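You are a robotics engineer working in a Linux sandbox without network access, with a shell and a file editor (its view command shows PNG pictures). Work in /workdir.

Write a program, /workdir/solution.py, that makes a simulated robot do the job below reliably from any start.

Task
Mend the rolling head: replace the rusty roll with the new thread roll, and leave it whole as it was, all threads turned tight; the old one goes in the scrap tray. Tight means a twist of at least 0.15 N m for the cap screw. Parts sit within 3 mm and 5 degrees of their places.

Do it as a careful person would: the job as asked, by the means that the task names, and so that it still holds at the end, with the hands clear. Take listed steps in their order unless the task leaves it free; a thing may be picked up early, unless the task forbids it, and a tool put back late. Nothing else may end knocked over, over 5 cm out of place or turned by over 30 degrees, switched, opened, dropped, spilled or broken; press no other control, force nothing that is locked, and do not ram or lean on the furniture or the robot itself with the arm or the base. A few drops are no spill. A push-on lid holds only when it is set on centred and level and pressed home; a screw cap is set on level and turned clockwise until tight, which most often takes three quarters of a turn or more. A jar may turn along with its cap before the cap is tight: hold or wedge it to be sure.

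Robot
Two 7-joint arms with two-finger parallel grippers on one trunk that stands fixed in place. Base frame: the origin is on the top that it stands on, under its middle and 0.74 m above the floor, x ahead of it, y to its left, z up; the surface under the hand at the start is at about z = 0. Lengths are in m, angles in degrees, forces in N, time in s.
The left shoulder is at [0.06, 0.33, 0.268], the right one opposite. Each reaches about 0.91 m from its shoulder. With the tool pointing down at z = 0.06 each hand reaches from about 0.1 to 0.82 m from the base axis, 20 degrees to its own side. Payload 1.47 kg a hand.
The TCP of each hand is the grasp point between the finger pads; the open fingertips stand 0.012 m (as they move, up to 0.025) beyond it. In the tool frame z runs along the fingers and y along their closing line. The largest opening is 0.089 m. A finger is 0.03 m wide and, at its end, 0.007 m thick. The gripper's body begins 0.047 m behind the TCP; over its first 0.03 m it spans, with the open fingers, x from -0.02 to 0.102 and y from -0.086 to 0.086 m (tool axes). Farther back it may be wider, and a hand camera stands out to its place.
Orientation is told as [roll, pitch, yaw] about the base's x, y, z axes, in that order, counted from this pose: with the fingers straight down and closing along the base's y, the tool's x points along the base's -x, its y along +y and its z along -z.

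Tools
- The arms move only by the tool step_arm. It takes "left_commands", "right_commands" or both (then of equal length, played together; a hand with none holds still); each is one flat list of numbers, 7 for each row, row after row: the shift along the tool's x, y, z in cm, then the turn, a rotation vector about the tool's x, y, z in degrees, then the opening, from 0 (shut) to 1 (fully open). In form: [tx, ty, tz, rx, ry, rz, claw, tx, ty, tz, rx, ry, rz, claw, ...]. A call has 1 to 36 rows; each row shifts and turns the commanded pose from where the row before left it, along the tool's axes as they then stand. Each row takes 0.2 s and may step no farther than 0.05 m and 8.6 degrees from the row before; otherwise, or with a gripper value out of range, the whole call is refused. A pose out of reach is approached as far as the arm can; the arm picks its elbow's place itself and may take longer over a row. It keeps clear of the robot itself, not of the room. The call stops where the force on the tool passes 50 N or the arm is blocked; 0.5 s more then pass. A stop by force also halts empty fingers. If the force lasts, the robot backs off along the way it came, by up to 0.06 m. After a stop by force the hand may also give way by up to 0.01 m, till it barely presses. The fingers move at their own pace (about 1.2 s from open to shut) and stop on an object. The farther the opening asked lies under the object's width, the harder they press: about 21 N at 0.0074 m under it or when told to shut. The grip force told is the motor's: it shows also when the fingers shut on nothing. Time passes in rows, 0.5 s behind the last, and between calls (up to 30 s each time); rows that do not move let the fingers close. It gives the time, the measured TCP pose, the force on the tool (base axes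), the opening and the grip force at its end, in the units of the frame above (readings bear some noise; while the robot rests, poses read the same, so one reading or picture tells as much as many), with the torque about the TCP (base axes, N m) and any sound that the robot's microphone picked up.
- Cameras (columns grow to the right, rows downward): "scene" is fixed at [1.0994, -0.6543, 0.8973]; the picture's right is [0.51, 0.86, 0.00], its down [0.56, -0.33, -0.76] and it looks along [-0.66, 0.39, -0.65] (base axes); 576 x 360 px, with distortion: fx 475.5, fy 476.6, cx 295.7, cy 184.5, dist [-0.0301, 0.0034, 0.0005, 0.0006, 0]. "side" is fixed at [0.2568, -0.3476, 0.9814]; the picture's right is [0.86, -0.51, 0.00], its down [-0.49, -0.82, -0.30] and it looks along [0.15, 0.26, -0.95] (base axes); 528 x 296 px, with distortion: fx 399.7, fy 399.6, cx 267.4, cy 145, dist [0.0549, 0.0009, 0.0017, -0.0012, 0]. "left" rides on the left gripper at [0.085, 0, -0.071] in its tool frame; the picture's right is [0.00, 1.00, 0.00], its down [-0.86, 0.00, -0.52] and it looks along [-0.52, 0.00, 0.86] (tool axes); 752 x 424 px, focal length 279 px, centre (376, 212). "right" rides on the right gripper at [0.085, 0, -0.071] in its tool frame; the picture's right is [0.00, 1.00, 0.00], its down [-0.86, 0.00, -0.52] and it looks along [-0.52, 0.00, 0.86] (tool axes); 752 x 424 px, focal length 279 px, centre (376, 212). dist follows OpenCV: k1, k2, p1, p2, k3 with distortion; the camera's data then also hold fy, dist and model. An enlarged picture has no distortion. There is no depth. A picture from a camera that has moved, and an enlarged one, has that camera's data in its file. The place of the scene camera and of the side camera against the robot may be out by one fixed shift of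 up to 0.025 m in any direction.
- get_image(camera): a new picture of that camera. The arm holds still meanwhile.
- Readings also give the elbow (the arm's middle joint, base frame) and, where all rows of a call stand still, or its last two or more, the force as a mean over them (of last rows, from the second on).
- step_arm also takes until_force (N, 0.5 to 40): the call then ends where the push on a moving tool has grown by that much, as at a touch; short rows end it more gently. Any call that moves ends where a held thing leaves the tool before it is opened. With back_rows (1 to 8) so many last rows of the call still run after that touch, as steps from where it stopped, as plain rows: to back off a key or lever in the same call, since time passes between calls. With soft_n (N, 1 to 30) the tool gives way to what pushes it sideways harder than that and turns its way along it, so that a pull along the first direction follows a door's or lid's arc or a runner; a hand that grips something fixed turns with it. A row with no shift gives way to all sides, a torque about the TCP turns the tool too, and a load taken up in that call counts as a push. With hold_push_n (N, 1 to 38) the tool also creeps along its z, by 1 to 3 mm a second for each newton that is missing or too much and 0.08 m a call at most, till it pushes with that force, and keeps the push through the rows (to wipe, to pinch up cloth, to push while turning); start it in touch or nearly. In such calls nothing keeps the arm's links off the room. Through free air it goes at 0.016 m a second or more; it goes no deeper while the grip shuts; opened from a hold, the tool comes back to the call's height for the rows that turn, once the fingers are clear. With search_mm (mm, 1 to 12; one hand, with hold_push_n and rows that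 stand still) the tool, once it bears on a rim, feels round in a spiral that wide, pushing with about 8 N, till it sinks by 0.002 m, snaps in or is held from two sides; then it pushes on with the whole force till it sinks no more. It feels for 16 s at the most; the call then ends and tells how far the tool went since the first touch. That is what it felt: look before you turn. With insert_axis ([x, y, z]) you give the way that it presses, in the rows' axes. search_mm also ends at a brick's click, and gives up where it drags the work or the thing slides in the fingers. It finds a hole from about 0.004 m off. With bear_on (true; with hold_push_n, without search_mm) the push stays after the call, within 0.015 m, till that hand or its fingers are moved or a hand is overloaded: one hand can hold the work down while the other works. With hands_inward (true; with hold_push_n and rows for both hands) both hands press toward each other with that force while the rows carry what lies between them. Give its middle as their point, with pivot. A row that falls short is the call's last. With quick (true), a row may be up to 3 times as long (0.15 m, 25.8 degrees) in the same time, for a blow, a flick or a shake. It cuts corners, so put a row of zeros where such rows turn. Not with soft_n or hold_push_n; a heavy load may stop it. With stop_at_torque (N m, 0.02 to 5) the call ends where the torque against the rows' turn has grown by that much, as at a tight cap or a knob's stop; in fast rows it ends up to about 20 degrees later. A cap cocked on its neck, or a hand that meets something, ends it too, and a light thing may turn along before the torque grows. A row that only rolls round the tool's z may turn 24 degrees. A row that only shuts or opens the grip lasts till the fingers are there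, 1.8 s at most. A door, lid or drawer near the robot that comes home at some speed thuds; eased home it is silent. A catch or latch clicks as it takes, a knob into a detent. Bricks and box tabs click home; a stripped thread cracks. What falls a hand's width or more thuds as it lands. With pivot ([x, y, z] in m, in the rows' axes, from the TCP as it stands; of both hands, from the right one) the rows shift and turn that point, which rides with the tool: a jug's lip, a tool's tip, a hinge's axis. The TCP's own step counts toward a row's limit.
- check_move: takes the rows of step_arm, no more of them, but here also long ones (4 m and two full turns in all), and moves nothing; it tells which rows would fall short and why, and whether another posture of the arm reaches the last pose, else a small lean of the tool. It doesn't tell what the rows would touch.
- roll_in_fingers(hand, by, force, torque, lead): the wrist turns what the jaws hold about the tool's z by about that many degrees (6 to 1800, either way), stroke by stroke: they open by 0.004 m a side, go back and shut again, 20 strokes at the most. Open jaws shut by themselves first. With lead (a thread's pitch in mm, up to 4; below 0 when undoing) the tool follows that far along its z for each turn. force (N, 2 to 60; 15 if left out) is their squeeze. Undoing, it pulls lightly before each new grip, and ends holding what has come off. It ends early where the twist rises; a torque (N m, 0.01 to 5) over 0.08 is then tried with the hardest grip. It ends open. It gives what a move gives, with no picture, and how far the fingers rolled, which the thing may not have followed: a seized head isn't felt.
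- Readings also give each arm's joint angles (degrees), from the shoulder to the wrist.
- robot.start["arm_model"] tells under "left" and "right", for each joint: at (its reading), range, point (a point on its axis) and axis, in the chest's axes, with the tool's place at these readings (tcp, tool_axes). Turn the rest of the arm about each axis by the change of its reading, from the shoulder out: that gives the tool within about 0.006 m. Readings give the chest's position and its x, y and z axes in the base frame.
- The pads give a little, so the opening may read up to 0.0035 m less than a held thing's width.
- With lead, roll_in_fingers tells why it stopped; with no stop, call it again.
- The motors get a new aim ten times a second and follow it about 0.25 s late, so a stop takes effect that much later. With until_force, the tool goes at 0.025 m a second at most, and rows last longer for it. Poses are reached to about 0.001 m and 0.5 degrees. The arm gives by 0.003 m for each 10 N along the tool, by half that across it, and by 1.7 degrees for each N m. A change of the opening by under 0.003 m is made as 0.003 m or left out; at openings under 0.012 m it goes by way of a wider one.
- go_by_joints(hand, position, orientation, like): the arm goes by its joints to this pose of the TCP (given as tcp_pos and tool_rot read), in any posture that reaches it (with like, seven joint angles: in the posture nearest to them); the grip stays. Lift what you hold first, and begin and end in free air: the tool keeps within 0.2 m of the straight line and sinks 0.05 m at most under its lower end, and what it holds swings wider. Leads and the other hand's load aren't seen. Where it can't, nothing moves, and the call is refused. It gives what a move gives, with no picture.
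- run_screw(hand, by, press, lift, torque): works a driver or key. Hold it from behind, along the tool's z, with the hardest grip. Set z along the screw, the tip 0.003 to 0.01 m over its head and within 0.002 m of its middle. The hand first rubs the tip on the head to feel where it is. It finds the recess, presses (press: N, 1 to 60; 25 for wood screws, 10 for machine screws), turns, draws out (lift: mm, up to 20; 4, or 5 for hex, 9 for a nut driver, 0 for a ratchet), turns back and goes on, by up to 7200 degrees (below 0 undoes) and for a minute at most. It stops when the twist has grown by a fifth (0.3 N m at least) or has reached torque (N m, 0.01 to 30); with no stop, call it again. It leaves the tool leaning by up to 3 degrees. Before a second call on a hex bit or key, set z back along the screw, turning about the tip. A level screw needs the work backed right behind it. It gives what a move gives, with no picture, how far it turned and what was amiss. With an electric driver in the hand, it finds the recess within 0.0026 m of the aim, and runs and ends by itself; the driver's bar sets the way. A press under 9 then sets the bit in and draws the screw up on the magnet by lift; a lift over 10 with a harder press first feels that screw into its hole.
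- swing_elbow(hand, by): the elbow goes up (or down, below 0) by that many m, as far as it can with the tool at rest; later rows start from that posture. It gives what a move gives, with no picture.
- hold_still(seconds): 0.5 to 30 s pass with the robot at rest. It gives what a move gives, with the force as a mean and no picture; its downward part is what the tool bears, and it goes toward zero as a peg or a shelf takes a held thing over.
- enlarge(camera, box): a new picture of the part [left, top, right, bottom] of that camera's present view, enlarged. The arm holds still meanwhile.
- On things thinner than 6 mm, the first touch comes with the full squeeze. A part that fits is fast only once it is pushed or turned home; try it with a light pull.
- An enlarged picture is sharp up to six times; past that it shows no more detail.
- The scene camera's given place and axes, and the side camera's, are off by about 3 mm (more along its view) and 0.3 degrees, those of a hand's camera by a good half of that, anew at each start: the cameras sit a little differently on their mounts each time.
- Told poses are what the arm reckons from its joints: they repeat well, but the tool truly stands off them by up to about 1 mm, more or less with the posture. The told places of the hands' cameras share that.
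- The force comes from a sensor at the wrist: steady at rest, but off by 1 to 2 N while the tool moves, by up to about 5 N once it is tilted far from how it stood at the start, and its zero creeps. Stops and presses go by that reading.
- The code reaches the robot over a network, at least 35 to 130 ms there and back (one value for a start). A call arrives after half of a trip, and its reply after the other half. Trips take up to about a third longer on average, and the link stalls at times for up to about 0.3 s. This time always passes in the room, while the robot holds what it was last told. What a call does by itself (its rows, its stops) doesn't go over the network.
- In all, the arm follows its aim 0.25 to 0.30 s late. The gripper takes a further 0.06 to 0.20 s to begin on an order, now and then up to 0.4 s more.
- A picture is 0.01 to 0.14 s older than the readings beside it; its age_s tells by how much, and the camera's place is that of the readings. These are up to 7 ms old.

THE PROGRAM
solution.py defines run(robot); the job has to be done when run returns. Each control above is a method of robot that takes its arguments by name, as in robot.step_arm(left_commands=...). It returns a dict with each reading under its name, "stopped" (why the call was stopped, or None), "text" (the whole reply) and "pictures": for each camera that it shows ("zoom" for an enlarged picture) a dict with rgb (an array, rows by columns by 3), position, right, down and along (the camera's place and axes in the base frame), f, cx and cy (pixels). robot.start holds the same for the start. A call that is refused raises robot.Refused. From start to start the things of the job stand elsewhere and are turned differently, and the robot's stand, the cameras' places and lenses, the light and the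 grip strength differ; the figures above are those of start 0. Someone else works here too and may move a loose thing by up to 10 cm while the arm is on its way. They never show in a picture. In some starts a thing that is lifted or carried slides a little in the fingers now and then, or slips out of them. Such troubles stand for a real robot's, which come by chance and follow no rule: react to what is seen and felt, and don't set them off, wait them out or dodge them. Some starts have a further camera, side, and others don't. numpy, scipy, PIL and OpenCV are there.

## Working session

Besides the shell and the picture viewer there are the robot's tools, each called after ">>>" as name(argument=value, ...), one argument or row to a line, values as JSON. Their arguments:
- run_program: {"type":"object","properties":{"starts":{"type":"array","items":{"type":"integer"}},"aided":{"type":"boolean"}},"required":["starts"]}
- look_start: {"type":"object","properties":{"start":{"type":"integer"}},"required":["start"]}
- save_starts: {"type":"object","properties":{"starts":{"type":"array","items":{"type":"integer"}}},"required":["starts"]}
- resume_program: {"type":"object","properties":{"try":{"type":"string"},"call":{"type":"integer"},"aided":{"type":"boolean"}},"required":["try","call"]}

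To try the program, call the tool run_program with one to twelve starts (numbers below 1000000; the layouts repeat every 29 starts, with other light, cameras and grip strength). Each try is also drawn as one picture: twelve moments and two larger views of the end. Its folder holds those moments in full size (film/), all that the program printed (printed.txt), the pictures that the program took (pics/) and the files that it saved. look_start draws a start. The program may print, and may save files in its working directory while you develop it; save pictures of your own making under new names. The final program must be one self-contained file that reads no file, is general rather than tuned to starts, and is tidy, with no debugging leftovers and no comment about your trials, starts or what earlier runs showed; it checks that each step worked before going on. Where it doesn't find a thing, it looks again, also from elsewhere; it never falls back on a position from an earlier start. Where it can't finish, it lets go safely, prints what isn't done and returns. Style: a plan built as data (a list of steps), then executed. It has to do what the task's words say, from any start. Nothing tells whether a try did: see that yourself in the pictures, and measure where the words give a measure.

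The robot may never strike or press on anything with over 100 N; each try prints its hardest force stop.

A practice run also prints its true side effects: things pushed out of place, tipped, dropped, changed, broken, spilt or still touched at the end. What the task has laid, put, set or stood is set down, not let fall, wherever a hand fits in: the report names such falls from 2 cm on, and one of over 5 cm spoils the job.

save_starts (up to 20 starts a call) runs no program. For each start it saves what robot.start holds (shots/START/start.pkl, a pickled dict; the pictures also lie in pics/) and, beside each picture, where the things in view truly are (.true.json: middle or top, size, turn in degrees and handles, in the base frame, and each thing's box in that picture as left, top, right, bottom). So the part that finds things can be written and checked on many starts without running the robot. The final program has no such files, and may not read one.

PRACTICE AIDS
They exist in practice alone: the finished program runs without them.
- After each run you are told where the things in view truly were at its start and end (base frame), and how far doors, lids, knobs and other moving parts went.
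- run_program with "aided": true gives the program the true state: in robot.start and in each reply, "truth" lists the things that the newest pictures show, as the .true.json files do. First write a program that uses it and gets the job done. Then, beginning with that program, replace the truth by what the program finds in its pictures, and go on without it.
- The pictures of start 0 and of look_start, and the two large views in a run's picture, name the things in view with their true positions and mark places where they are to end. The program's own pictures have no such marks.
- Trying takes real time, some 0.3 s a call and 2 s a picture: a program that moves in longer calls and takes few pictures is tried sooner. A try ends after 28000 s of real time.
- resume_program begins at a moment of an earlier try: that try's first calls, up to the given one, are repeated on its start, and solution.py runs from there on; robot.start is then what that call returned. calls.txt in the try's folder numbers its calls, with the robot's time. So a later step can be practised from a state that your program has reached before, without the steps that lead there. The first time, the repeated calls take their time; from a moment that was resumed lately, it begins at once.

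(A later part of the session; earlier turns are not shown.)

```bash
cd /workdir; cat src/e_room.py src/f_fit.py
```

```text
# ---------------------------------------------------------------- the table from above

CELL, MAP_CORNER = 0.002, np.array([-0.15, -0.65])
MAP = MAP_CORNER + CELL * np.moveaxis(np.mgrid[0:500, 0:650], 0, -1)


def from_above(view, image, z):
    """The image laid onto the map at this height."""
    corner = at(MAP_CORNER, z) - view.eye
    camera = np.array([[view.focal, 0, view.centre[0]], [0, view.focal, view.centre[1]], [0, 0, 1]])
    warp = camera @ view.axes @ np.column_stack([[0, CELL, 0], [CELL, 0, 0], corner])
    ahead = (at(MAP, z) - view.eye) @ view.axes[2] > 0.01
    return ahead * cv2.warpPerspective(image, warp, MAP.shape[1::-1], flags=cv2.INTER_LINEAR | cv2.WARP_INVERSE_MAP)


def likeness(view, thing):
    """A map of how much each place looks like the thing; about 1 where it is."""
    score = np.ones(MAP.shape[:2])
    for colour, z, inner, outer, share in thing.look:
        cells = int(outer / CELL)
        radii = CELL * np.hypot(*np.mgrid[-cells:cells + 1, -cells:cells + 1])
        ring = ((radii >= inner) & (radii <= outer)).astype(np.float32)
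        found = cv2.filter2D(from_above(view, view.mask(colour), z), -1, ring / ring.sum())
        score *= np.minimum(found / share, 1.15)
    return score


def sighting(views, thing, allowed):
    """The allowed place where the views agree best that the thing is, or None."""
    score = np.sort([likeness(view, thing) for view in views], axis=0)[-2:].mean(0) * allowed
    score = ndimage.gaussian_filter(score, 0.7)
    if score.max() < 0.6:
        return None
    patches, _ = ndimage.label(score > 0.95 * score.max())
    return MAP[patches == patches.flat[score.argmax()]].mean(0)


class Room:
    """Where there is room on the table: maps of the bare table, and the things on it."""

    LOW, HIGH = 0.0, 0.07

    def __init__(self, views, places):
        """A place is clear at a height if some line of sight passes there and meets the table."""
        self.places, self.clear = places, {}
        for z in (self.LOW, self.HIGH):
            clear = np.max([from_above(view, np.maximum(view.mask("table"), view.mask("red") * (z > 0)), z)
                            for view in views], axis=0) > 0.5
            for thing, place in places.items():
                clear |= distance(MAP, place.pos) < thing.radius + 0.01
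            for shoulder in SHOULDERS.values():
                clear &= distance(MAP, shoulder) > 0.07
            blocked = ndimage.binary_opening(~clear, iterations=2, border_value=1)
            self.clear[z] = (CELL * ndimage.distance_transform_edt(~blocked)).astype(np.float32)

    def clearance(self, points, ignore=()):
        """How far each point is, sideways, from anything that reaches up to it."""
        cells = ((points[..., :2] - MAP_CORNER) / CELL)[..., ::-1]
        room = np.where(points[..., 2] < self.HIGH - 0.01, *(sample(self.clear[z], cells) for z in self.clear))
        for thing, place in self.places.items():
            if thing not in ignore:
                below = points[..., 2] < place.pos[2] + thing.height + 0.01
                room = np.where(below, np.minimum(room, distance(points, place.pos) - thing.radius), room)
        return room

    def hand_clearance(self, pos, axes, gap, ignore):
        """The least clearance of the fingers, their knuckles and the body with the camera."""
        points = [(x, side * (gap / 2 + out), z) for x in (-0.015, 0.015) for side in (-1, 1)
                  for out, z in ((0.012, 0.02), (0.035, -0.025))]
        points += [(x, y, -0.047) for x in np.linspace(-0.02, 0.102, 5) for y in np.linspace(-0.07, 0.07, 5)]
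        return self.clearance(pos + np.array(points) @ axes.T, ignore).min()

    def free_spot(self, thing, near, arms, shunned):
        """A bare spot near this place, in easy reach of these arms and away from the shunned places."""
        spots = MAP[::4, ::4].reshape(-1, 2)
        cost = distance(spots, near)
        cost += 10 * np.maximum(0, thing.radius + 0.035 - self.clearance(at(spots, 0.0), [thing]))
        cost += 3 * np.maximum(0, 0.09 - self.clearance(at(spots, self.HIGH), [thing, HEAD]))
        for arm in arms:
            cost += 10 * np.maximum(0, np.abs(distance(spots, arm.shoulder) - 0.43) - 0.19)
        for pos in shunned:
            cost += distance(spots, pos) < 0.08
        return at(spots[cost.argmin()], 0.0)


# ---------------------------------------------------------------- measuring things

GOOD_FIT = 0.45


def around(value, spread, step):
    return value - spread, value + spread, step


def upright(values):
    """The pose of a thing that stands at x, y, z with this yaw."""
    return values[..., :3], turn("z", values[..., 3])


def fit_standing(view, thing, pos, spread, heights=(0.0, 0.0, 1e-5)):
    """Where the thing stands within spread of pos, or None."""
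    yaws = (0.0, thing.period - 2.0, 2.0) if thing.period else (0.0, 0.0, 1e-3)
    step = 0.002 if thing.period else 0.001
    ranges = [around(pos[0], spread, step), around(pos[1], spread, step),
              (pos[2] + heights[0], pos[2] + heights[1], heights[2]), yaws]
    found, share = match(view, thing.edges, upright, ranges)
    return Place(found[:3], found[3]) if share > GOOD_FIT else None


def fit_head(views, tool_axes, pos):
    """The head's place and the camera's shift, from views of the plate at several wrist turns."""
    singles = [fit_standing(view, PLATE, at(pos, PLATE_SEAT), 0.012, (-0.003, 0.003, 0.003)) for view in views]
    seen = [(view, axes, place) for view, axes, place in zip(views, tool_axes, singles) if place]
    if len(seen) < 3:
        return None
    x, y, *shift = np.linalg.lstsq(np.vstack([np.hstack([np.eye(3, 2), -axes]) for _, axes, _ in seen]),
                                   np.concatenate([place.pos - PLATE_SEAT * UP for _, _, place in seen]),
                                   rcond=None)[0]
    sights = [(view, lambda p, axes=axes: (at(p, PLATE_SEAT) - axes @ p[3:], turn("z", p[2])))
              for view, axes, _ in seen]
    found = [x, y, seen[0][2].yaw, *shift]
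    for _ in range(3):
        found, share = refine(sights, PLATE_EDGES, found, np.array([0.003, 0.003, 3, 0.003, 0.003, 0.003]))
    return (Place(at(found, 0.0), found[2]), found[3:]) if share > GOOD_FIT else None


def rustiest_side(views, head):
    """The direction from the head's middle to the roll whose rim is the rustiest."""
    def rust(yaw):
        rim_points = at(head.pos[:2] + 0.031 * unit(yaw) + 0.019 * unit(yaw + np.arange(-90, 91, 5)), WASHER_SEAT)
        return np.mean([sample(view.mask("rust"), view.project(rim_points)) for view in views])

    sides = head.yaw + np.array([0, 120, 240])
    shares = np.array([rust(yaw) for yaw in sides])
    if shares.max() < 0.1 or shares.max() < 2 * np.median(shares):
        raise Trouble("no roll stands out as rusty")
    return sides[shares.argmax()]


def fit_rise(view, edges, seat):
    """How far a part stands above this seat, or None if it is not seen there."""
    (x, y, z), yaw = seat
    found, share = match(view, edges, upright, [
        around(x, 0, 1e-4), around(y, 0, 1e-4), (z - 0.002, z + 0.012, 0.0005), around(yaw, 0, 0.1)])
    return found[2] - z if share > GOOD_FIT else None


def fit_oblong(view, thing, pos):
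    """The place and long way of the key's handle or of the tray, from its colour near pos; or None."""
    colour, z, length, width = OBLONGS[thing]
    coloured = ndimage.binary_opening(ndimage.binary_fill_holes(from_above(view, view.mask(colour), z) > 0.5))
    patches, _ = ndimage.label(coloured)
    near = patches[coloured & (distance(MAP, pos) < width / 2 + 0.006)]
    if not len(near):
        return None
    cells = MAP[patches == np.bincount(near).argmax()]
    spreads, ways = np.linalg.eigh(np.cov(cells.T))
    if np.abs(np.sqrt(12 * spreads) - [width, length]).max() > 0.016:
        return None
    return Place(at(cells.mean(0), 0.0), bearing(ways[:, 1]))


@dataclass
class Hold:
    """How a thing sits in the fingers.

    values are the tool's x, y, z of the middle of its top face, its tilt about the fingers'
    closing line, and its yaw against the tool's.
    """

    thing: Thing
    values: np.ndarray

    @property
    def tilt(self):
        return self.values[3]

    @property
    def length(self):
        return self.thing.height

    def pose(self, values):
        """The middle of the thing's underside, and its axes, in the tool's frame."""
        axes = turn("y", values[..., 3]) @ TOOL_DOWN @ turn("z", values[..., 4])
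        return values[..., :3] - self.length * axes[..., 2], axes

    def tool_at(self, foot, yaw):
        """The tool's pose at this yaw that brings the thing's underside to foot, upright."""
        axes = pointing_down(yaw, -np.clip(self.tilt, -25, 25))
        return foot - axes @ self.pose(self.values)[0], axes

    def measure(self, view, pos, axes):
        """Take the values from this view, with the tool at pos; False if the thing is not seen."""
        def pose(values):
            origin, own_axes = self.pose(values)
            return pos + origin @ axes.T, axes @ own_axes

        x, _, z, tilt, spin = self.values
        y_range, spin_range = around(0, 0, 0.0003), around(spin, 0, 1.0 if self.thing.period else 1e-3)
        fits = []
        for x_range, z_range, tilt_range in (
                (around(x, 0.002, 0.001), around(z, 0.002, 0.001), around(tilt, 2, 2)),
                (around(x, 0.012, 0.0015), (z - 0.006, z + 0.024, 0.0015), around(0, 42, 3.5))):
            fits.append(match(view, self.thing.edges, pose, [x_range, y_range, z_range, tilt_range, spin_range]))
            if fits[-1][1] > 0.7:
                break
        values, share = max(fits, key=lambda fit: fit[1])
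        if share > GOOD_FIT:
            self.values = values
        return share > GOOD_FIT


class KeyHold(Hold):
    """The key in the fingers; the values tell of the middle of its handle."""

    length = KEY_LENGTH

    def measure(self, view, pos, axes):
        """Solve for the key's pose from the angles at which its tip and its handle's ends show."""
        eye = ((view.eye - pos) @ axes)[[0, 2]]
        angles = np.arange(8.0, 68.0, 0.03)
        x, z = (eye + 0.18 * unit(90 + angles)).T

        def strip(image, *offsets):
            points = np.array([np.column_stack([x, np.full_like(x, y), z]) for y in offsets])
            return sample(image, view.project(pos + points @ axes.T)).mean(0)

        middle, tone = np.linspace(-0.0015, 0.0015, 7), np.sqrt(view.rgb.astype(np.float32))
        coloured = np.max([strip(view.mask("handle"), y) for y in np.linspace(-0.012, 0.012, 5)], axis=0) > 0.5
        runs, count = ndimage.label(ndimage.binary_closing(coloured, np.ones(40)))
        if not count:
            return False
        handle = angles[runs == np.bincount(runs)[1:].argmax() + 1]
        change = np.linalg.norm(ndimage.gaussian_filter1d(strip(tone, *middle), 3, axis=0, order=1), axis=1)
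        near = np.argmax(change * (np.abs(angles - handle[0]) < 0.6))
        ends, _ = find_peaks(change * (angles > angles[near] + 12), height=0.25 * change[near])
        if not len(ends):
            return False
        far = ends[0]
        shade = (strip(tone, *middle)[:, 1] / (strip(tone, -0.007, -0.006, 0.006, 0.007)[:, 1] + 1e-3))[:max(0, near - 20)]
        if len(shade) < 100 or shade[-20:].mean() > 0.85:
            return False
        beyond = np.flatnonzero(shade > (1 + shade[-20:].mean()) / 2)
        if not len(beyond):
            return False
        seen = angles[[beyond[-1], near, far]]

        def misses(values):
            sights = values[:2] + KEY_CORNERS[:, :2] @ turn("z", values[2])[:2, :2] - eye
            rounding = np.degrees(KEY_CORNERS[:, 2] / np.linalg.norm(sights, axis=1))
            return bearing(sights) - 90 + rounding * [-1, -1, 1] - seen

        fit = least_squares(misses, self.values[[0, 2, 3]], x_scale=[0.001, 0.001, 1.0])
        if fit.cost > 1e-3 or abs(fit.x[0]) > 0.015 or not -0.02 < fit.x[1] < 0.036:
            return False
        self.values[[0, 2, 3]] = fit.x
        return True
```

```bash
cd /workdir; cat src/g_hands.py
```

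```text
# ---------------------------------------------------------------- finding, taking and putting

TRIES = 5
LEAN = -15.0                # a tool that leans outward reaches closer to its own base
WRISTS = np.arange(30.0, 331.0, 15.0)


class Workbench:
    """The two arms, what they know of the table, and the handling of loose parts."""

    def __init__(self, robot):
        self.arms = [Arm(robot, side) for side in SHOULDERS]
        self.arm = self.main = self.arms[0]     # the arm at work; the one that works on the head
        self.places, self.room, self.hold = {}, None, None

    def use(self, arm):
        if not all(other.park() for other in self.arms if other is not arm):
            raise Trouble("an arm does not get out of the way")
        self.arm = arm

    def go(self, pos, yaw, pitch=0.0):
        if not (self.arm.travel(pos, yaw, pitch) or self.is_lost() or self.arm.travel(pos, yaw, pitch)):
            raise Trouble("the hand does not get to its place")

    # Finding.

    def look_around(self, pos):
        """Four views from pos, with the camera turned all round."""
        views = []
        for wrist in sorted((45, 135, 225, 315), reverse=self.arm.last_joint * self.arm.shoulder[1] > 0):
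            self.go(pos, self.arm.heading(pos) + wrist)
            views.append(self.arm.look())
        if self.arm.table_colour is None:
            self.arm.table_colour = table_colour(views)
            for view in views:
                view.table = self.arm.table_colour
        return views

    def look_over_table(self, out=0.36, inward=30.0):
        """Views all round from high over each arm's half of the table."""
        views = []
        for arm in sorted(self.arms, key=lambda arm: arm is not self.arm):
            self.use(arm)
            views += self.look_around(at(arm.shoulder + out * unit(-inward * np.sign(arm.shoulder[1])), LOOKOUT_HEIGHT))
        return views

    def spot(self, thing, views, near=None):
        """Note where the views show the thing, if they do; other things' places do not count."""
        allowed = np.min([distance(MAP, arm.shoulder) for arm in self.arms], axis=0) < 0.72
        if near is not None:
            allowed &= distance(MAP, near) < 0.16
        if thing.grip:
            allowed &= distance(MAP, self.places[HEAD].pos) > 0.06
        xy = sighting(views, thing, allowed)
        if xy is not None:
            self.places[thing] = Place(at(xy, 0.0), self.places.get(thing, Place(None, 0.0)).yaw)
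        return xy is not None

    def search(self, thing):
        """Look for a thing that is not where it was: first from above that place, then everywhere."""
        arm, pos = self.arm, self.places[thing].pos
        out = np.clip(distance(pos, arm.shoulder), 0.25, 0.55)
        found = self.spot(thing, self.look_around(at(arm.shoulder + out * unit(arm.heading(pos)), 0.33)))
        if not found and not self.hold:
            found = self.spot(thing, self.look_over_table())
            self.use(arm)
        if not found:
            raise Trouble(f"the {thing.name} is nowhere to be seen")

    # Choosing how to turn the hand.

    def best_yaw(self, pos_at, yaws, gap, ignore, pitch=0.0):
        """The yaw, of these, at which the hand reaches pos_at(yaw) with the most room; or None."""
        arm = self.arm
        wrist_now = arm.wrist(arm.aim, yaw_and_pitch(arm.aim_axes)[0])

        def cost(yaw):
            room = self.room.hand_clearance(pos_at(yaw), pointing_down(yaw, pitch), gap, ignore)
            wrist = arm.wrist(pos_at(yaw), yaw)
            return -min(room, 0.03) + 2e-5 * abs(wrist - 180) + 1e-5 * abs(wrist - wrist_now)

        yaws = sorted((yaw for yaw in yaws if arm.wrist_allows(pos_at(yaw), yaw)), key=cost)
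        return next((yaw for yaw in yaws[:5] if arm.reaches(pos_at(yaw), yaw, pitch)), None)

    def yaws_at(self, thing, place):
        """The tool yaws at which the fingers fit on the thing at this place."""
        if thing.period:
            return place.yaw + np.arange(0, 360, thing.period)
        if place.pos[2] >= ROLL_SEAT:
            return place.yaw + np.array([0, 180])
        if place.pos[2] == TRAY_FLOOR:
            return place.yaw + np.array([90, 270])
        return self.arm.heading(place.pos) + WRISTS

    @staticmethod
    def grip_pos(thing, place, yaw, pitch=0.0):
        """Where the TCP stands to take the thing."""
        fingers = pointing_down(yaw, pitch)[:, 2]
        tips = thing.grip.tips + 0.015 * abs(np.sin(np.radians(pitch)))
        return (place.pos + at(thing.grip.offset * unit(yaw), tips)
                - fingertip(thing.grip.width) * fingers + 0.01 * at(fingers, 0.0))

    def choose_grip(self, thing):
        """Yaw and pitch for taking the thing; turns to the other arm if the main one falls short."""
        place = self.places[thing]
        ignore = [thing, HEAD] if place.pos[2] >= ROLL_SEAT else [thing]
        for arm in sorted(self.arms, key=lambda arm: arm is not self.main):
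            self.use(arm)
            leaning = [(LEAN, arm.heading(place.pos) + np.array([180, 170, 190]))] * (thing.edges is ROLL_EDGES)
            for pitch, yaws in [(0.0, self.yaws_at(thing, place))] + leaning:
                yaw = self.best_yaw(lambda yaw: self.grip_pos(thing, place, yaw, pitch), yaws,
                                    thing.grip.width + 0.012, ignore, pitch)
                if yaw is not None:
                    return yaw, pitch
        raise Trouble(f"the {thing.name} is out of reach")

    # Taking.

    def is_lost(self):
        return bool(self.hold) and self.arm.gap < self.hold.thing.grip.width - 0.005

    def check_hold(self):
        """Measure how the held thing sits; False if it has left the fingers."""
        arm, hold = self.arm, self.hold
        for _ in range(2):
            if self.is_lost():
                break
            view = arm.look_closely(arm.pos + arm.axes @ (hold.values[:3] + [0, 0, 0.012]), hold.thing.radius + 0.02)
            if hold.measure(view, arm.pos, arm.axes):
                break
        arm.hang = hold.pose(hold.values)[0][2] + 0.01
        if self.is_lost():
            self.places[hold.thing] = Place(at(arm.pos, 0.0), self.places[hold.thing].yaw)
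            self.hold, arm.hang = None, 0.0
        return bool(self.hold)

    def home_in(self, thing, gap):
        """Bring the open hand just above a thing that stands on the table; its yaw and pitch, or None."""
        yaw, pitch = self.choose_grip(thing)
        arm, was = self.arm, self.places[thing]
        self.go(self.grip_pos(thing, was, yaw, pitch), yaw, pitch)
        arm.set_gap(gap)
        if not self.spot(thing, [arm.look()], near=was.pos):
            self.search(thing)
            return None
        pos = self.places[thing].pos
        if distance(pos, was.pos) > 0.015:
            return None
        arm.move(at(self.grip_pos(thing, was._replace(pos=pos), yaw, pitch), 0.095))
        place = fit_standing(arm.look_closely(pos + thing.height * UP, thing.radius + 0.015), thing, pos, 0.008)
        if place is None:
            return None
        if thing.period:
            place = place._replace(yaw=was.yaw + wrap(place.yaw - was.yaw, thing.period))
            yaw += place.yaw - was.yaw
        self.places[thing] = place
        return yaw, pitch

    def try_to_take(self, thing):
        on_pin = self.places[thing].pos[2] >= ROLL_SEAT
        gap = thing.grip.width + (0.007 if on_pin or thing is PLATE else 0.014)
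        grip = self.choose_grip(thing) if on_pin else self.home_in(thing, gap)
        if grip is None:
            return False
        arm, place = self.arm, self.places[thing]
        pos, axes = self.grip_pos(thing, place, *grip), pointing_down(*grip)
        if on_pin:
            self.go(pos, *grip)
            arm.set_gap(gap)
        arm.move(pos + (thing.height + 0.012) * UP, axes)
        if arm.feel(pos, axes):
            arm.set_gap(0.0)
        if abs(arm.gap - thing.grip.width) > 0.003:
            self.let_go(gap)
            return False
        top = (place.pos + thing.height * UP - arm.pos) @ arm.axes
        self.hold = Hold(thing, np.array([*top, -grip[1], place.yaw - grip[0] if thing.period else 0.0]))
        rise = max(0.015, PIN_TOP + 0.008 - place.pos[2] + 0.005 * (thing is PLATE)) if on_pin else 0.015
        arm.feel(pos + rise * UP, axes, limit=14.0)
        if not self.is_lost() and arm.pos[2] < pos[2] + rise - 0.003:
            arm.feel(pos, axes)
            self.let_go(gap)
            return False
        if not self.check_hold():
            self.places[thing] = place
        return bool(self.hold)

    def take(self, thing):
        for _ in range(2 * TRIES):
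            if self.try_to_take(thing):
                return
        raise Trouble(f"the {thing.name} cannot be picked up")

    # Putting.

    def let_go(self, gap):
        """Open the fingers this far and draw them up clear."""
        self.arm.set_gap(gap)
        self.hold, self.arm.hang = None, 0.0
        self.arm.move(at(self.arm.aim, max(self.arm.aim[2], CLEAR_HEIGHT + 0.026)), step=0.015)

    def carry_to(self, place, ignore):
        """Carry the held thing to above this place; the tool's yaw there, or None if it is lost."""
        hold, thing = self.hold, self.hold.thing
        yaws = [place.yaw - hold.values[4]] if thing is PLATE and place.pos[2] else self.yaws_at(thing, place)
        yaw = self.best_yaw(lambda yaw: hold.tool_at(place.pos, yaw)[0], yaws, thing.grip.width + 0.008,
                            [thing, *ignore], -np.clip(hold.tilt, -25, 25))
        if yaw is None:
            raise Trouble(f"the {thing.name} cannot be brought to its place")
        pos, axes = hold.tool_at(place.pos, yaw)
        if thing is PLATE and distance(pos, self.arm.aim) < 0.06:
            self.arm.swing(at(pos, self.arm.aim[2]), axes)
        else:
            self.go(pos, *yaw_and_pitch(axes))
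        return yaw if self.check_hold() else None

    def lower(self, foot, yaw, hover, pauses=()):
        """Lower the held thing, slowly from the hover height on; how far short of foot it stops.

        At each pause on the way the hand gives way to what pushes the thing sideways.
        """
        arm = self.arm
        pos, axes = self.hold.tool_at(foot, yaw)
        if arm.aim[2] > pos[2] + hover + 0.027:
            arm.move(pos + (hover + 0.025) * UP, axes, step=0.015)
        arm.feel(pos + hover * UP, axes, step=0.005)
        if not self.check_hold():
            return None
        pos, axes = self.hold.tool_at(foot, yaw)
        if np.linalg.norm(pos + hover * UP - arm.aim) > 0.0004:
            arm.move(pos + hover * UP, axes, step=0.005)
        for height in (*pauses, -0.0015):
            if not arm.feel(pos + height * UP, axes, step=0.003, limit=11.0):
                break
            pos = pos + at(arm.given(), 0.0)
        return arm.pos[2] - pos[2] if not self.is_lost() or self.check_hold() else None

    def try_to_set_down(self, place, ignore=()):
        """Set the held thing on the table or in the tray; False if it is lost or something is in the way."""
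        thing = self.hold.thing
        yaw = self.carry_to(place, ignore)
        short = None if yaw is None else self.lower(place.pos, yaw, 0.012)
        if short is None:
            return False
        if short > 0.008:
            self.arm.move(self.arm.aim + 0.03 * UP, step=0.01)
            return False
        self.places[thing] = Place(place.pos, yaw + self.hold.values[4])
        self.let_go(thing.grip.width + 0.008)
        return True

    def set_aside(self):
        """Set the held thing on a free spot of the table that the main arm reaches."""
        thing, shunned = self.hold.thing, []
        while self.hold and len(shunned) < TRIES:
            shunned.append(self.room.free_spot(thing, self.places[thing].pos, {self.arm, self.main}, shunned))
            self.try_to_set_down(Place(shunned[-1], self.places[thing].yaw))
        if self.hold:
            raise Trouble(f"there is no free spot for the {thing.name}")

    def take_squarely(self, thing):
        """Have the thing upright in the main hand, setting it down and taking it anew if need be."""
        for _ in range(TRIES):
            if not self.hold:
                self.take(thing)
            if self.arm is self.main and abs(self.hold.tilt) < 8:
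                return
            self.set_aside()
        raise Trouble(f"the {thing.name} does not sit squarely in the fingers")
```

```bash
cd /workdir; cat src/h_job.py; cat tools/trace.py; cat tools/dev.py; cat /tmp/exp.py
```

```text
# ---------------------------------------------------------------- the job

PINCH_GAP, PINCH_TIPS, PINCH_OFFSET, PINCH_SWING = 0.0175, 0.0862, 0.0095, 62.0
STIFF = 0.08                # N m: a screw that resists so much is not running freely
TIGHT = 0.3                 # N m: twice the least that counts as tight
KEY_BITE = 0.0042           # how deep the key goes into a screw's socket
UNDO, DO_UP = 1, -1
SCREWS = range(3)
ASIDE = -60.0               # the plate, swung so far about pin 1, fits on pins 1 and 2 alone


class Job(Workbench):
    """The steps of the plan."""

    def pin(self, index, z=0.0):
        """Pin 0 is the rusty roll's."""
        head = self.places[HEAD]
        return at(head.pos[:2] + turn("z", head.yaw)[:2, :2] @ PINS[index], z)

    def seat(self, thing, swung=0.0):
        """A part's place in the head; the plate may be swung about pin 1."""
        head, pivot = self.places[HEAD], self.pin(1, PLATE_SEAT)
        if thing is PLATE:
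            return Place(pivot + turn("z", swung) @ (at(head.pos, PLATE_SEAT) - pivot), head.yaw + swung)
        return Place(self.pin(0, WASHER_SEAT if thing is WASHER else ROLL_SEAT), head.yaw)

    # Looking.

    def survey(self):
        views, things = [], (HEAD, KEY, TRAY, NEW_ROLL)
        for out, inward in ((0.36, 30.0), (0.3, 0.0), (0.45, 50.0)):
            views += self.look_over_table(out, inward)
            missing = next((thing for thing in things if not self.spot(thing, views)), None)
            if not missing:
                break
        else:
            raise Trouble(f"the {missing.name} is nowhere to be seen")
        self.room = Room(views, self.places)
        self.main = min(self.arms, key=lambda arm: max(
            abs(distance(self.places[thing].pos, arm.shoulder) - 0.41) + margin
            for thing, margin in ((HEAD, 0.06), (KEY, 0.0))))

    def measure_head(self):
        """Place the head, and the camera on its hand, from close views at four turns of the wrist."""
        self.use(self.main)
        arm = self.arm
        arm.set_gap(FULL_GAP)
        for _ in range(3):
            pos, views, tool_axes = self.places[HEAD].pos, [], []
            for wrist in sorted((60, 140, 220, 300), reverse=arm.last_joint * arm.shoulder[1] > 0):
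                self.go(pos, arm.heading(pos) + wrist)
                views.append(arm.look_closely(at(pos, PLATE_SEAT + 0.014), 0.05))
                tool_axes.append(arm.axes)
            fit = fit_head(views, tool_axes, pos)
            if fit:
                break
            self.search(HEAD)
        else:
            raise Trouble("the head's front plate cannot be made out")
        head, shift = fit
        arm.camera_at = arm.camera_at + shift
        for view, axes in zip(views, tool_axes):
            view.eye = view.eye + axes @ shift
        self.places[HEAD] = head._replace(yaw=rustiest_side(views, head))
        self.places.update({thing: self.seat(thing) for thing in (RUSTY_ROLL, WASHER, PLATE)})

    def look_at_head(self, wrist=None):
        arm, pos = self.arm, self.places[HEAD].pos
        yaw = yaw_and_pitch(arm.aim_axes)[0]
        self.go(pos, arm.heading(pos) + (wrist or np.clip(arm.wrist(arm.aim, yaw), *WRIST_RANGE)))
        return arm.look_closely(at(pos, PLATE_SEAT), 0.06)

    def rise(self, edges, seat):
        """How far a part of the head stands above its seat; infinite if no view shows it there."""
        for wrist in (None, 120, 240):
            rise = fit_rise(self.look_at_head(wrist), edges, seat)
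            if rise is not None:
                return rise
        return np.inf

    def is_seated(self, thing, seat):
        self.arm.set_gap(FULL_GAP)
        return self.rise(thing.edges, seat) < 0.002

    def screw_rise(self, index):
        return self.rise(screw_edges(PINS[index]), self.seat(PLATE))

    # Screws, by the fingers.

    def spin(self, index, way, travel):
        """Turn a screw about this far along its thread.  Tells the end: "free", "stiff" or "turning".

        The pads hold the head near their edge so that they swing clear of the plate's boss.
        Each stroke ends with a light pull when undoing, and with a light push otherwise.
        """
        arm, screw, outward = self.arm, self.pin(index), self.places[HEAD].yaw + 120 * index
        yaw = min(outward, outward + 180, key=lambda yaw: abs(arm.wrist(screw, yaw) - 180))
        ajar, draw_by = PINCH_GAP / FULL_GAP, 0.003 if way == UNDO else -0.001

        def pose(swing, lift=0.0):
            pos = screw[:2] + PINCH_OFFSET * unit(outward + swing)
            return at(pos, PINCH_TIPS + fingertip(SCREW_WIDTH) + lift), pointing_down(yaw + swing)

        self.go(pose(0)[0], yaw)
        arm.set_gap(PINCH_GAP)
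        arm.move(*pose(0, 0.02))
        if not arm.feel(*pose(0)):
            self.let_go(PINCH_GAP)
            raise Trouble("the fingers do not get down beside the screw")
        swing, end, stiff = 0.0, "turning", 0
        needed = travel / (THREAD_PITCH * 2 * PINCH_SWING / 360)
        for stroke in range(1, round(needed) + 7):
            back = [(*pose(angle), ajar) for angle in np.linspace(swing, -way * PINCH_SWING, 7)]
            swing = way * PINCH_SWING
            forth = [(*pose(swing * (2 * share - 1), draw_by * share), 0.0) for share in np.linspace(0, 1, 7)]
            if not arm.play([(arm.aim, arm.aim_axes, ajar), *back[1:], back[-1], *forth], quick=True):
                break
            arm.aim = (arm.aim + arm.pos - arm.given()) / 2
            screw = screw + 0.3 * arm.given()
            stiff = stiff + 1 if -way * arm.torque_about(screw) > STIFF else 0
            if stiff == 2:
                end = "stiff"
                break
            if way == UNDO and stroke >= needed and not stiff and arm.push()[2] > -2.0:
                end = "free"
                break
        arm.press(arm.aim - draw_by * UP)
        self.let_go(PINCH_GAP)
        return end

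    def undo_screw(self, index):
        rise = 0.0
        for _ in range(TRIES):
            end = self.spin(index, UNDO, max(THREAD_LENGTH - rise, THREAD_PITCH))
            if end == "stiff":
                self.turn_with_key(index, UNDO)
                self.put_key_back()
            rise = self.screw_rise(index)
            if end == "free" and rise > THREAD_LENGTH - 0.0015:
                return
        raise Trouble("the screw does not come out")

    def spin_in_screw(self, index):
        rise = THREAD_LENGTH
        for _ in range(TRIES):
            end = self.spin(index, DO_UP, min(rise, THREAD_LENGTH))
            rise = self.screw_rise(index)
            if rise < 0.001:
                return
            if end == "stiff":
                self.spin(index, UNDO, max(THREAD_LENGTH - rise, THREAD_PITCH))
                rise = THREAD_LENGTH
        raise Trouble("the screw does not run in")

    # Parts.

    def lift_plate(self):
        """Take the plate, with the loose screws in it; if it stays fast, a screw needs more turns."""
        for _ in range(3):
            if self.try_to_take(PLATE) or self.places[PLATE].pos[2] < PLATE_SEAT:
                return
            for index in SCREWS:
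                self.spin(index, UNDO, THREAD_PITCH)
        raise Trouble("the front plate does not come off")

    def lay_aside(self, thing):
        if not self.hold:
            self.take(thing)
        self.set_aside()

    def find_tray(self):
        """The middle of the tray's floor and the way of its long sides, as seen from above it."""
        arm = self.arm
        for _ in range(TRIES):
            above = at(self.places[TRAY].pos, 0.27)
            yaw = self.best_yaw(lambda yaw: above, arm.heading(above) + WRISTS, 0.05, [])
            if yaw is None:
                break
            self.go(above, yaw)
            place = fit_oblong(arm.look(), TRAY, above)
            if place:
                self.places[TRAY] = place
                return Place(at(place.pos, TRAY_FLOOR), place.yaw)
            self.search(TRAY)
        raise Trouble("the scrap tray cannot be reached")

    def is_scrapped(self):
        floor = self.find_tray()
        return sighting([self.arm.look()], RUSTY_ROLL, distance(MAP, floor.pos) < 0.05) is not None

    def scrap(self, thing):
        for _ in range(TRIES):
            if not self.hold:
                self.take(thing)
            if self.arm is not self.main:
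                self.set_aside()
                continue
            floor = self.find_tray()
            if self.check_hold() and self.try_to_set_down(floor, [TRAY]) and self.is_scrapped():
                return
        raise Trouble(f"the {thing.name} does not get into the tray")

    def put_on(self, thing, swung=0.0):
        """Fetch a part and slide it onto its pin, or its pins."""
        seat = self.seat(thing, swung)
        hover = PIN_TOP + 0.006 - seat.pos[2] + 0.005 * (thing is PLATE)
        for attempt in range(2 * TRIES):
            self.take_squarely(thing)
            yaw = self.carry_to(seat, [HEAD, PLATE, WASHER])
            nudge = at(0.0008 * min(attempt, 1) * unit(137 * attempt), 0.0)
            short = None if yaw is None else self.lower(seat.pos + nudge, yaw, hover, [PIN_TOP - 0.005 - seat.pos[2]])
            if short is not None and short > 0.002:
                self.arm.feel(self.arm.aim + (hover - short) * UP, limit=14.0)
                continue
            if self.hold:
                self.places[thing] = seat
                self.let_go(thing.grip.width + 0.007)
            if self.is_seated(thing, seat):
                self.places[thing] = seat
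                return
        raise Trouble(f"the {thing.name} does not go onto its seat")

    # The key.

    def take_key(self):
        arm = self.arm
        for _ in range(TRIES):
            was = self.places[KEY]
            yaw = self.best_yaw(lambda yaw: at(was.pos, 0.18), arm.heading(was.pos) + WRISTS, 0.04, [KEY])
            if yaw is None:
                break
            self.go(at(was.pos, 0.18), yaw)
            place = fit_oblong(arm.look(), KEY, was.pos)
            if place is None:
                self.search(KEY)
                continue
            self.places[KEY] = place
            pos = at(place.pos, HOLDER_FLOOR + KEY_LENGTH - KEY_DEPTH)
            yaw = self.best_yaw(lambda yaw: pos, place.yaw + np.array([0, 180]), 0.04, [KEY])
            if yaw is None:
                break
            self.go(at(pos, 0.18), yaw)
            arm.set_gap(0.04)
            place = fit_oblong(arm.look(), KEY, place.pos)
            if place is None:
                continue
            yaw += wrap(place.yaw - yaw, 180)
            pos, self.places[KEY] = at(place.pos, pos[2]), Place(place.pos, yaw)
            arm.move(pos + 0.05 * UP, pointing_down(yaw))
            arm.feel(pos, step=0.005)
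            if arm.pos[2] < pos[2] + 0.012:
                arm.set_gap(0.0)
            if abs(arm.gap - KEY.grip.width) > 0.004:
                self.let_go(0.04)
                continue
            self.hold = KeyHold(KEY, np.array([0.0, 0.0, arm.pos[2] - HOLDER_FLOOR - KEY_LENGTH, 0.0, 0.0]))
            arm.hang = KEY_LENGTH + 0.01
            arm.feel(arm.aim + (HOLDER_TOP + 0.005) * UP, step=0.005, limit=14.0)
            if not self.is_lost():
                return
            self.let_go(0.04)
        raise Trouble("the hex key cannot be picked up")

    def measure_key(self):
        """Measure how the key sits, with bare table behind its tip."""
        arm, shunned = self.arm, []
        while len(shunned) < TRIES:
            shunned.append(self.room.free_spot(WASHER, self.places[HEAD].pos, [arm], shunned))
            yaw = arm.heading(shunned[-1]) + np.clip(arm.wrist(arm.aim, yaw_and_pitch(arm.aim_axes)[0]), 60, 300)
            self.go(at(shunned[-1][:2] - 0.065 * unit(yaw), 0.24), yaw)
            if self.is_lost():
                self.hold, arm.hang = None, 0.0
                raise Trouble("the hex key has dropped")
            if self.hold.measure(arm.look_closely(arm.pos, 0.06), arm.pos, arm.axes):
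                arm.hang = self.hold.pose(self.hold.values)[0][2] + 0.01
                return True
        return False

    def put_key_back(self):
        arm, place = self.arm, self.places[KEY]
        for attempt in range(2 * TRIES):
            if not self.hold:
                return
            self.measure_key()
            self.go(self.hold.tool_at(at(place.pos, CLEAR_HEIGHT), place.yaw)[0], place.yaw, -self.hold.tilt)
            hole = fit_standing(arm.look_closely(at(place.pos, HOLDER_TOP), 0.025), HOLE, place.pos, 0.008) or place
            nudge = 0.0015 * min(attempt, 1 + attempt / 4) * unit(place.yaw + 180 * attempt)
            pos, axes = self.hold.tool_at(at(hole.pos[:2] + nudge, HOLDER_FLOOR), place.yaw)
            arm.move(pos + (HOLDER_TOP + 0.025) * UP, axes)
            arm.feel(pos - 0.002 * UP, axes, limit=10.0)
            if arm.pos[2] < pos[2] + 0.028:
                self.let_go(0.04)
                if not fit_oblong(arm.look(), KEY, place.pos):
                    raise Trouble("the hex key does not stand in its holder")
                return
            arm.move(arm.aim + 0.03 * UP, step=0.01)
        raise Trouble("the hex key does not go back into its holder")

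    def try_key(self, index, way, nudge):
        """Set the key on a screw and turn it under a light push; True if that did its work."""
        arm, screw = self.arm, self.pin(index, SCREW_TOP)
        yaw = arm.heading(screw) + 180 - 75 * way
        screw = screw + at(nudge * unit(yaw), 0.0)

        def pose(angle, depth=KEY_BITE):
            return self.hold.tool_at(screw - depth * UP, yaw + way * angle)

        def twist():
            return -way * arm.torque_about(screw)

        self.go(pose(0)[0], yaw, -self.hold.tilt)
        arm.move(*pose(0, -0.028))
        done = arm.feel(*pose(0, -0.003))
        if done:
            arm.press(*pose(0))
            stiffens = not arm.play([(*pose(angle), 0.0) for angle in np.arange(4, 145, 4)],
                                    stop_at_torque=0.8 if way == UNDO else 0.2)
            angle = way * wrap(yaw_and_pitch(arm.axes)[0] - yaw)
            for _ in range(10 if stiffens and way == DO_UP else 0):
                if twist() < TIGHT:
                    angle += 3
                    arm.press(*pose(angle))
            done = twist() >= TIGHT if way == DO_UP else not stiffens and arm.push()[2] < 5.0
            arm.press(*pose(angle - 6))
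        arm.feel(arm.aim + 0.02 * UP, step=0.005, limit=14.0)
        return done

    def turn_with_key(self, index, way):
        for attempt in range(2 * TRIES):
            if not self.hold:
                self.take_key()
            sits_well = self.measure_key() and self.hold.values[2] < 0.016 and abs(self.hold.tilt) < 6
            if not sits_well:
                self.put_key_back()
            elif self.try_key(index, way, 0.0012 * (0, 0, 1, -1, 2, -2)[attempt % 6]):
                return
        raise Trouble("the key does not turn the screw")

    def tighten_screw(self, index):
        self.turn_with_key(index, DO_UP)

    # The end.

    def inspect(self):
        if not (self.is_seated(PLATE, self.seat(PLATE)) and all(self.screw_rise(index) < 0.001 for index in SCREWS)):
            raise Trouble("the plate or a screw is not home")

    def clear_hands(self):
        if not self.arm.park():
            raise Trouble("the arm does not draw back")

    def leave_safely(self):
        """After a failure: put down what is held, and draw back."""
        try:
            if self.hold and self.hold.thing is KEY:
                self.put_key_back()
            elif self.hold:
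                self.set_aside()
        except Trouble:
            if self.hold:
                self.arm.feel(at(self.arm.aim, 0.02), step=0.005)
                self.let_go(self.hold.thing.grip.width + 0.012)
        self.arm.park()


PLAN = [
    ("find the things on the table", Job.survey),
    ("measure the head", Job.measure_head),
    *[(f"undo cap screw {i + 1}", Job.undo_screw, i) for i in SCREWS],
    ("lift the front plate off", Job.lift_plate),
    ("rest the front plate on the other two pins", Job.put_on, PLATE, ASIDE),
    ("lay the washer aside", Job.lay_aside, WASHER),
    ("put the rusty roll in the scrap tray", Job.scrap, RUSTY_ROLL),
    ("put the new roll on", Job.put_on, NEW_ROLL),
    ("put the washer on", Job.put_on, WASHER),
    ("put the front plate on", Job.put_on, PLATE),
    *[(f"spin cap screw {i + 1} in", Job.spin_in_screw, i) for i in SCREWS],
    *[(f"tighten cap screw {i + 1}", Job.tighten_screw, i) for i in SCREWS],
    ("put the hex key back", Job.put_key_back),
    ("inspect the head", Job.inspect),
    ("draw the hand back", Job.clear_hands),
]


def run(robot):
    job = Job(robot)
    for number, (_, action, *arguments) in enumerate(PLAN):
        try:
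            action(job, *arguments)
        except (Trouble, robot.Refused) as trouble:
            print(f"Stopped: {trouble}.  Not done: " + "; ".join(step[0] for step in PLAN[number:]) + ".")
            job.leave_safely()
            return
    print("The rolling head is mended.")


# ================= development tracing (not part of the final program) =================
import time as _time
_log = open('log.txt', 'w'); _S = dict(depth=0, clock=0.0, n=0, pics=0, truth=[], calls=0)
def _w(*a): print('%6.1f #%d' % (_S['clock'], _S['calls']), ' ' * _S['depth'], *a, file=_log, flush=True)
def _f(v):
    if isinstance(v, Thing): return v.name.replace(' ', '_')
    if isinstance(v, Place): return 'P(%s,%.1f)' % (_f(v.pos), v.yaw)
    if isinstance(v, np.ndarray) and v.size <= 6: return '[' + ' '.join('%.1f' % (x * 1e3 if abs(x) < 1 and i < 3 else x) for i, x in enumerate(v.ravel())) + ']'
    if isinstance(v, (float, np.floating)): return '%.4g' % v
    if isinstance(v, (tuple, list)) and len(v) < 6: return '(' + ','.join(map(_f, v)) + ')'
    if isinstance(v, (str, int, bool, np.bool_, type(None))): return str(v)
    return '_'
def _truth(name, near):
    T = [t for t in _S['truth'] if name.split()[-1] in t['name'] and 'centre' in t and (name.split()[0] == 'rusty') == ('rusty' in t['name'])]
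    if not T: return None
    return min(T, key=lambda t: np.linalg.norm(np.array(t['centre']) - near))
class _Robot:
    def __init__(s, r): s._r = r; s.start = r.start; s.Refused = r.Refused
    def __getattr__(s, name):
        def call(**k):
            _S['calls'] += 1
            rep = getattr(s._r, name)(**k)
            _S['clock'] = rep.get('clock', _S['clock'])
            if rep.get('pictures') and name in ('get_image', 'enlarge'): _S['pics'] += 1; _S['truth'] = rep.get('truth', [])
            if 'left the tool' in str(rep.get('stopped')): _S['lost'] = 8
            if name in ('get_image', 'enlarge') and _S.get('lost'):
                _S['lost'] -= 1
                for t in _S['truth']:
                    if 'centre' in t and _S.get('held', '#') in t['name']: _w('truth', t['name'][:12], _f(np.array(t['centre'])), 'tilt', t['tilt'], 'pic%d' % _S['pics'])
            extra = [l for l in rep['text'].split('\n') if l and not l.startswith(('left_', 'right_', 'chest', 'clock')) and 'joints allow' not in l and 'in reach' not in l]
            if name == 'swing_elbow': _w('! swing_elbow')
            if name in ('step_arm', 'check_move') and (extra or rep.get('stopped')): _w('!', name, ' | '.join(extra)[:170])
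            return rep
        return call
def _wrap(owner, name, enter=False, more=None):
    fn = getattr(owner, name) if owner else globals()[name]
    def g(*a, **k):
        args = '' if name in ('twist', 'measure', 'fit_head', 'fit_rise') else ','.join(x for x in map(_f, a) if x != '_')
        if enter: _w('>', name, args)
        _S['depth'] += 1
        try: r = fn(*a, **k)
        finally: _S['depth'] -= 1
        if not enter or r is not None: _w(name, '' if enter else args, '->', _f(r), more(r, *a) if more else '')
        return r
    if owner: setattr(owner, name, g)
    else: globals()[name] = g
    return g
_match = match
def match(*a):
    r = _match(*a); _S['share'] = r[1]; return r
def _m_stand(r, view, thing, pos, *a):
    t = _truth(thing.name, pos); e = ''
    if t: e = 'true ' + _f(np.array([*t['centre'][:2], t['foot_top_z'][0]])) + ' tilt %s' % t['tilt']
    return 'q%.2f pic%d %s' % (_S['share'], _S['pics'], e)
def _m_hold(r, h, view, pos, axes):
    _S['held'] = h.thing.name.split()[-1]; _S['lost'] = 0
    foot, ax = h.pose(h.values); mid = pos + axes @ (foot + ax[:, 2] * (0.054 if h.thing is KEY else h.length / 2)); t = _truth(h.thing.name, mid)
    e = ' err %s tilt %s' % (_f((np.array(t['centre']) - mid) @ axes), t['tilt']) if t else ''
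    return '%s %s q%.2f pic%d%s' % (h.thing.name, _f(h.values), _S.get('share', 0), _S['pics'], e)
for _n in ('try_to_take', 'set_aside', 'search', 'take_key', 'try_key', 'put_key_back', 'spin', 'find_tray', 'try_to_set_down'): _wrap(Job, _n, True)
for _n in ('lower', 'is_seated', 'is_scrapped', 'choose_grip'): _wrap(Job, _n)
_tq = Arm.torque_about
def _tq2(arm, p):
    r = _tq(arm, p)
    if _S.get('tq') != _S['calls']: _w('twist %.3f dF %s z %.1f gap %.1f' % (r, np.round(arm.push(), 1), arm.pos[2] * 1e3, arm.gap * 1e3))
    _S['tq'] = _S['calls']; return r
Arm.torque_about = _tq2
_wrap(Hold, 'measure', more=_m_hold); _wrap(KeyHold, 'measure', more=_m_hold)
_wrap(None, 'fit_standing', more=_m_stand)
for _n in ('fit_head', 'fit_oblong'): _wrap(None, _n)
_wrap(None, 'fit_rise', more=lambda *a: 'q%.2f pic%d' % (_S['share'], _S['pics']))
_wrap(None, 'sighting', more=lambda *a: 'pic%d' % _S['pics'])
_feel = Arm.feel
def _feel2(arm, pos, *a, **k):
    r = _feel(arm, pos, *a, **k); _w('feel', _f(pos), 'miss', _f(arm.pos - pos), 'dF', np.round(arm.push(), 1), 'gap %.1f' % (arm.gap * 1e3), 'elb %.2f' % ((arm.elbow[:2] - arm.shoulder) @ unit(arm.heading(arm.pos) + 90))); return r
Arm.feel = _feel2
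def _step(name, action):
    def g(job, *a):
        _w('==', name); return action(job, *a)
    return g
PLAN[:] = [(s[0], _step(s[0], s[1]), *s[2:]) for s in PLAN]
_run = run
def run(robot):
    try: _run(_Robot(robot))
    finally: _w('END')
# loads the src files for offline work
import glob,pickle,sys,time
import numpy as np
for f in sorted(glob.glob('/workdir/src/[a-z]_*.py')): exec(compile(open(f).read(),f,'exec'),globals())
HEADS={'A':(0.38891,-0.17678,-45),'B':(.31820,.10607,-135),'C':(.24749,.03536,-135),'D':(.31820,.17678,-135),'E':(.2,-.15,-90),'F':(.31820,-.10607,-45),'G':(.35355,-.21213,-45)}
LAY={s:k for k,v in dict(A=(0,1,3,5,7,12,16,18,24,25,27),B=(2,6,10,11,15,17,19,20),C=(4,13,26,28),D=(8,22),E=(9,23),F=(14,),G=(21,)).items() for s in v}
def head_of(s): return HEADS[LAY[s%29]]
def load(f): return pickle.load(open(f,'rb'))
def pic_of(r): return list(r['pictures'].values())[0]
def tool_of(p):
    C=np.array([[0,1,0],[-.855,0,-.5186],[-.5186,0,.855]]);A=np.array([p['right'],p['down'],p['along']]);R=A.T@C
    return p['position']-R@[.085,0,-.071],R
def overlay(view,edges,origin,axes,s=2,im=None,col=(0,0,255)):
    if im is None: im=cv2.resize((255*(view.rgb[...,::-1]/255.)**.7).astype('uint8'),None,fx=s,fy=s,interpolation=cv2.INTER_CUBIC)
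    px,n,v=draw(view,edges,origin,axes)
    for p in px[v]: cv2.circle(im,tuple(int(round(x)) for x in ((p+.5)*s-.5)*16),12,col,-1,cv2.LINE_AA,4)
    return im
import json,os,re
def pics_of(run):
    fs=sorted((f for f in glob.glob(f'/workdir/runs/{run}/pics/*.png') if not os.path.basename(f).startswith('000_')),key=lambda f:int(os.path.basename(f).split('_')[0]))
    return [None]+fs
def picture(f):
    p=json.load(open(f[:-4]+'.json'));p['rgb']=cv2.imread(f)[...,::-1].copy();p['position']=np.array(p['position']);return p
def shift_of(run):
    m=re.search(r'fit_head.*-> \(P\(\[(.*?)\],(.*?)\),\[(.*?)\]',open(f'/workdir/runs/{run}/log.txt').read())
    return np.array(m[1].split(),float)*1e-3,float(m[2]),np.array(m[3].split(),float)*1e-3
def view_of(run,n,table=None):
    p=picture(pics_of(run)[n]);pos,R=tool_of(p);return View(p,p["position"]+R@shift_of(run)[2],table),pos,R

def run(robot):
    robot = _Robot(robot)
    job = Job(robot)
    rng = np.random.default_rng(int(abs(robot.start['left_tcp_pos'][0] * 1e4 + robot.start['right_tcp_pos'][1] * 1e6)))
    for _, action, *a in PLAN[:6]: action(job, *a)
    job.places.pop(PLATE)
    seat = job.seat(PLATE, ASIDE); yaw = job.carry_to(seat, [HEAD, WASHER]); job.lower(seat.pos, yaw, 0.017, [0.001]); job.let_go(0.033)
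    head = job.places[HEAD]
    def record(thing, pos):
        arm = job.arm
        _w('DROPPED', thing.name, 'call', _S['calls'], 'at', _f(pos))
        out = np.clip(distance(pos, arm.shoulder), 0.25, 0.55)
        arm.set_gap(FULL_GAP)
        first = _S['pics'] + 1; t = None
        if thing is not PLATE:
            for w in (45, 135, 225, 315):
                p = at(arm.shoulder + out * unit(arm.heading(pos)), 0.33)
                job.go(p, arm.heading(p) + w); arm.look()
                T = [x for x in _S['truth'] if thing.name.split()[-1] in x['name'] and ('rusty' in x['name']) == (thing is RUSTY_ROLL)
                     and min(distance(np.array(x['centre']), job.pin(i)) for i in (1, 2)) > 0.004]
                t = T[0] if T else t
            if t is None: _w('GONE'); return
            pos = np.array(t['centre'])
        out = np.clip(distance(pos, arm.shoulder), 0.22, 0.6)
        p = at(arm.shoulder + out * unit(arm.heading(pos)), 0.17)
        for w in (300, 180, 60):
            if job.room.hand_clearance(p, pointing_down(arm.heading(p) + w), 0.089, []) > 0:
                job.go(p, arm.heading(p) + w); arm.look_closely(pos + rng.normal(0, 0.004, 3), 0.09 if thing is KEY else thing.radius + 0.03)
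        t = t or [x for x in _S['truth'] if 'plate' in x['name']][0]
        _w('RECORD', repr(dict(thing=thing.name, pics=(first, _S['pics']), side=arm.side, truth={k: v for k, v in t.items() if k != 'box'})))
    record(PLATE, at(seat.pos, 0.089))
    for thing in (WASHER, RUSTY_ROLL, NEW_ROLL, KEY):
        try:
            job.use(job.main)
            job.take_key() if thing is KEY else job.take(thing)
            arm = job.arm
            to = job.room.free_spot(WASHER, head.pos + at(0.1 * unit(head.yaw + rng.uniform(-90, 90)), 0), [arm], [])
            pos = job.pin(0) + rng.uniform(0.08, 0.9) * (to - job.pin(0))
            job.go(pos, arm.heading(pos) + 180 + rng.uniform(-60, 60), rng.uniform(-25, 25))
            arm.set_gap(thing.grip.width + 0.02); job.hold = None; arm.hang = 0
            job.places.pop(thing)
            record(thing, pos)
        except Trouble as e: _w('TROUBLE', e)
```

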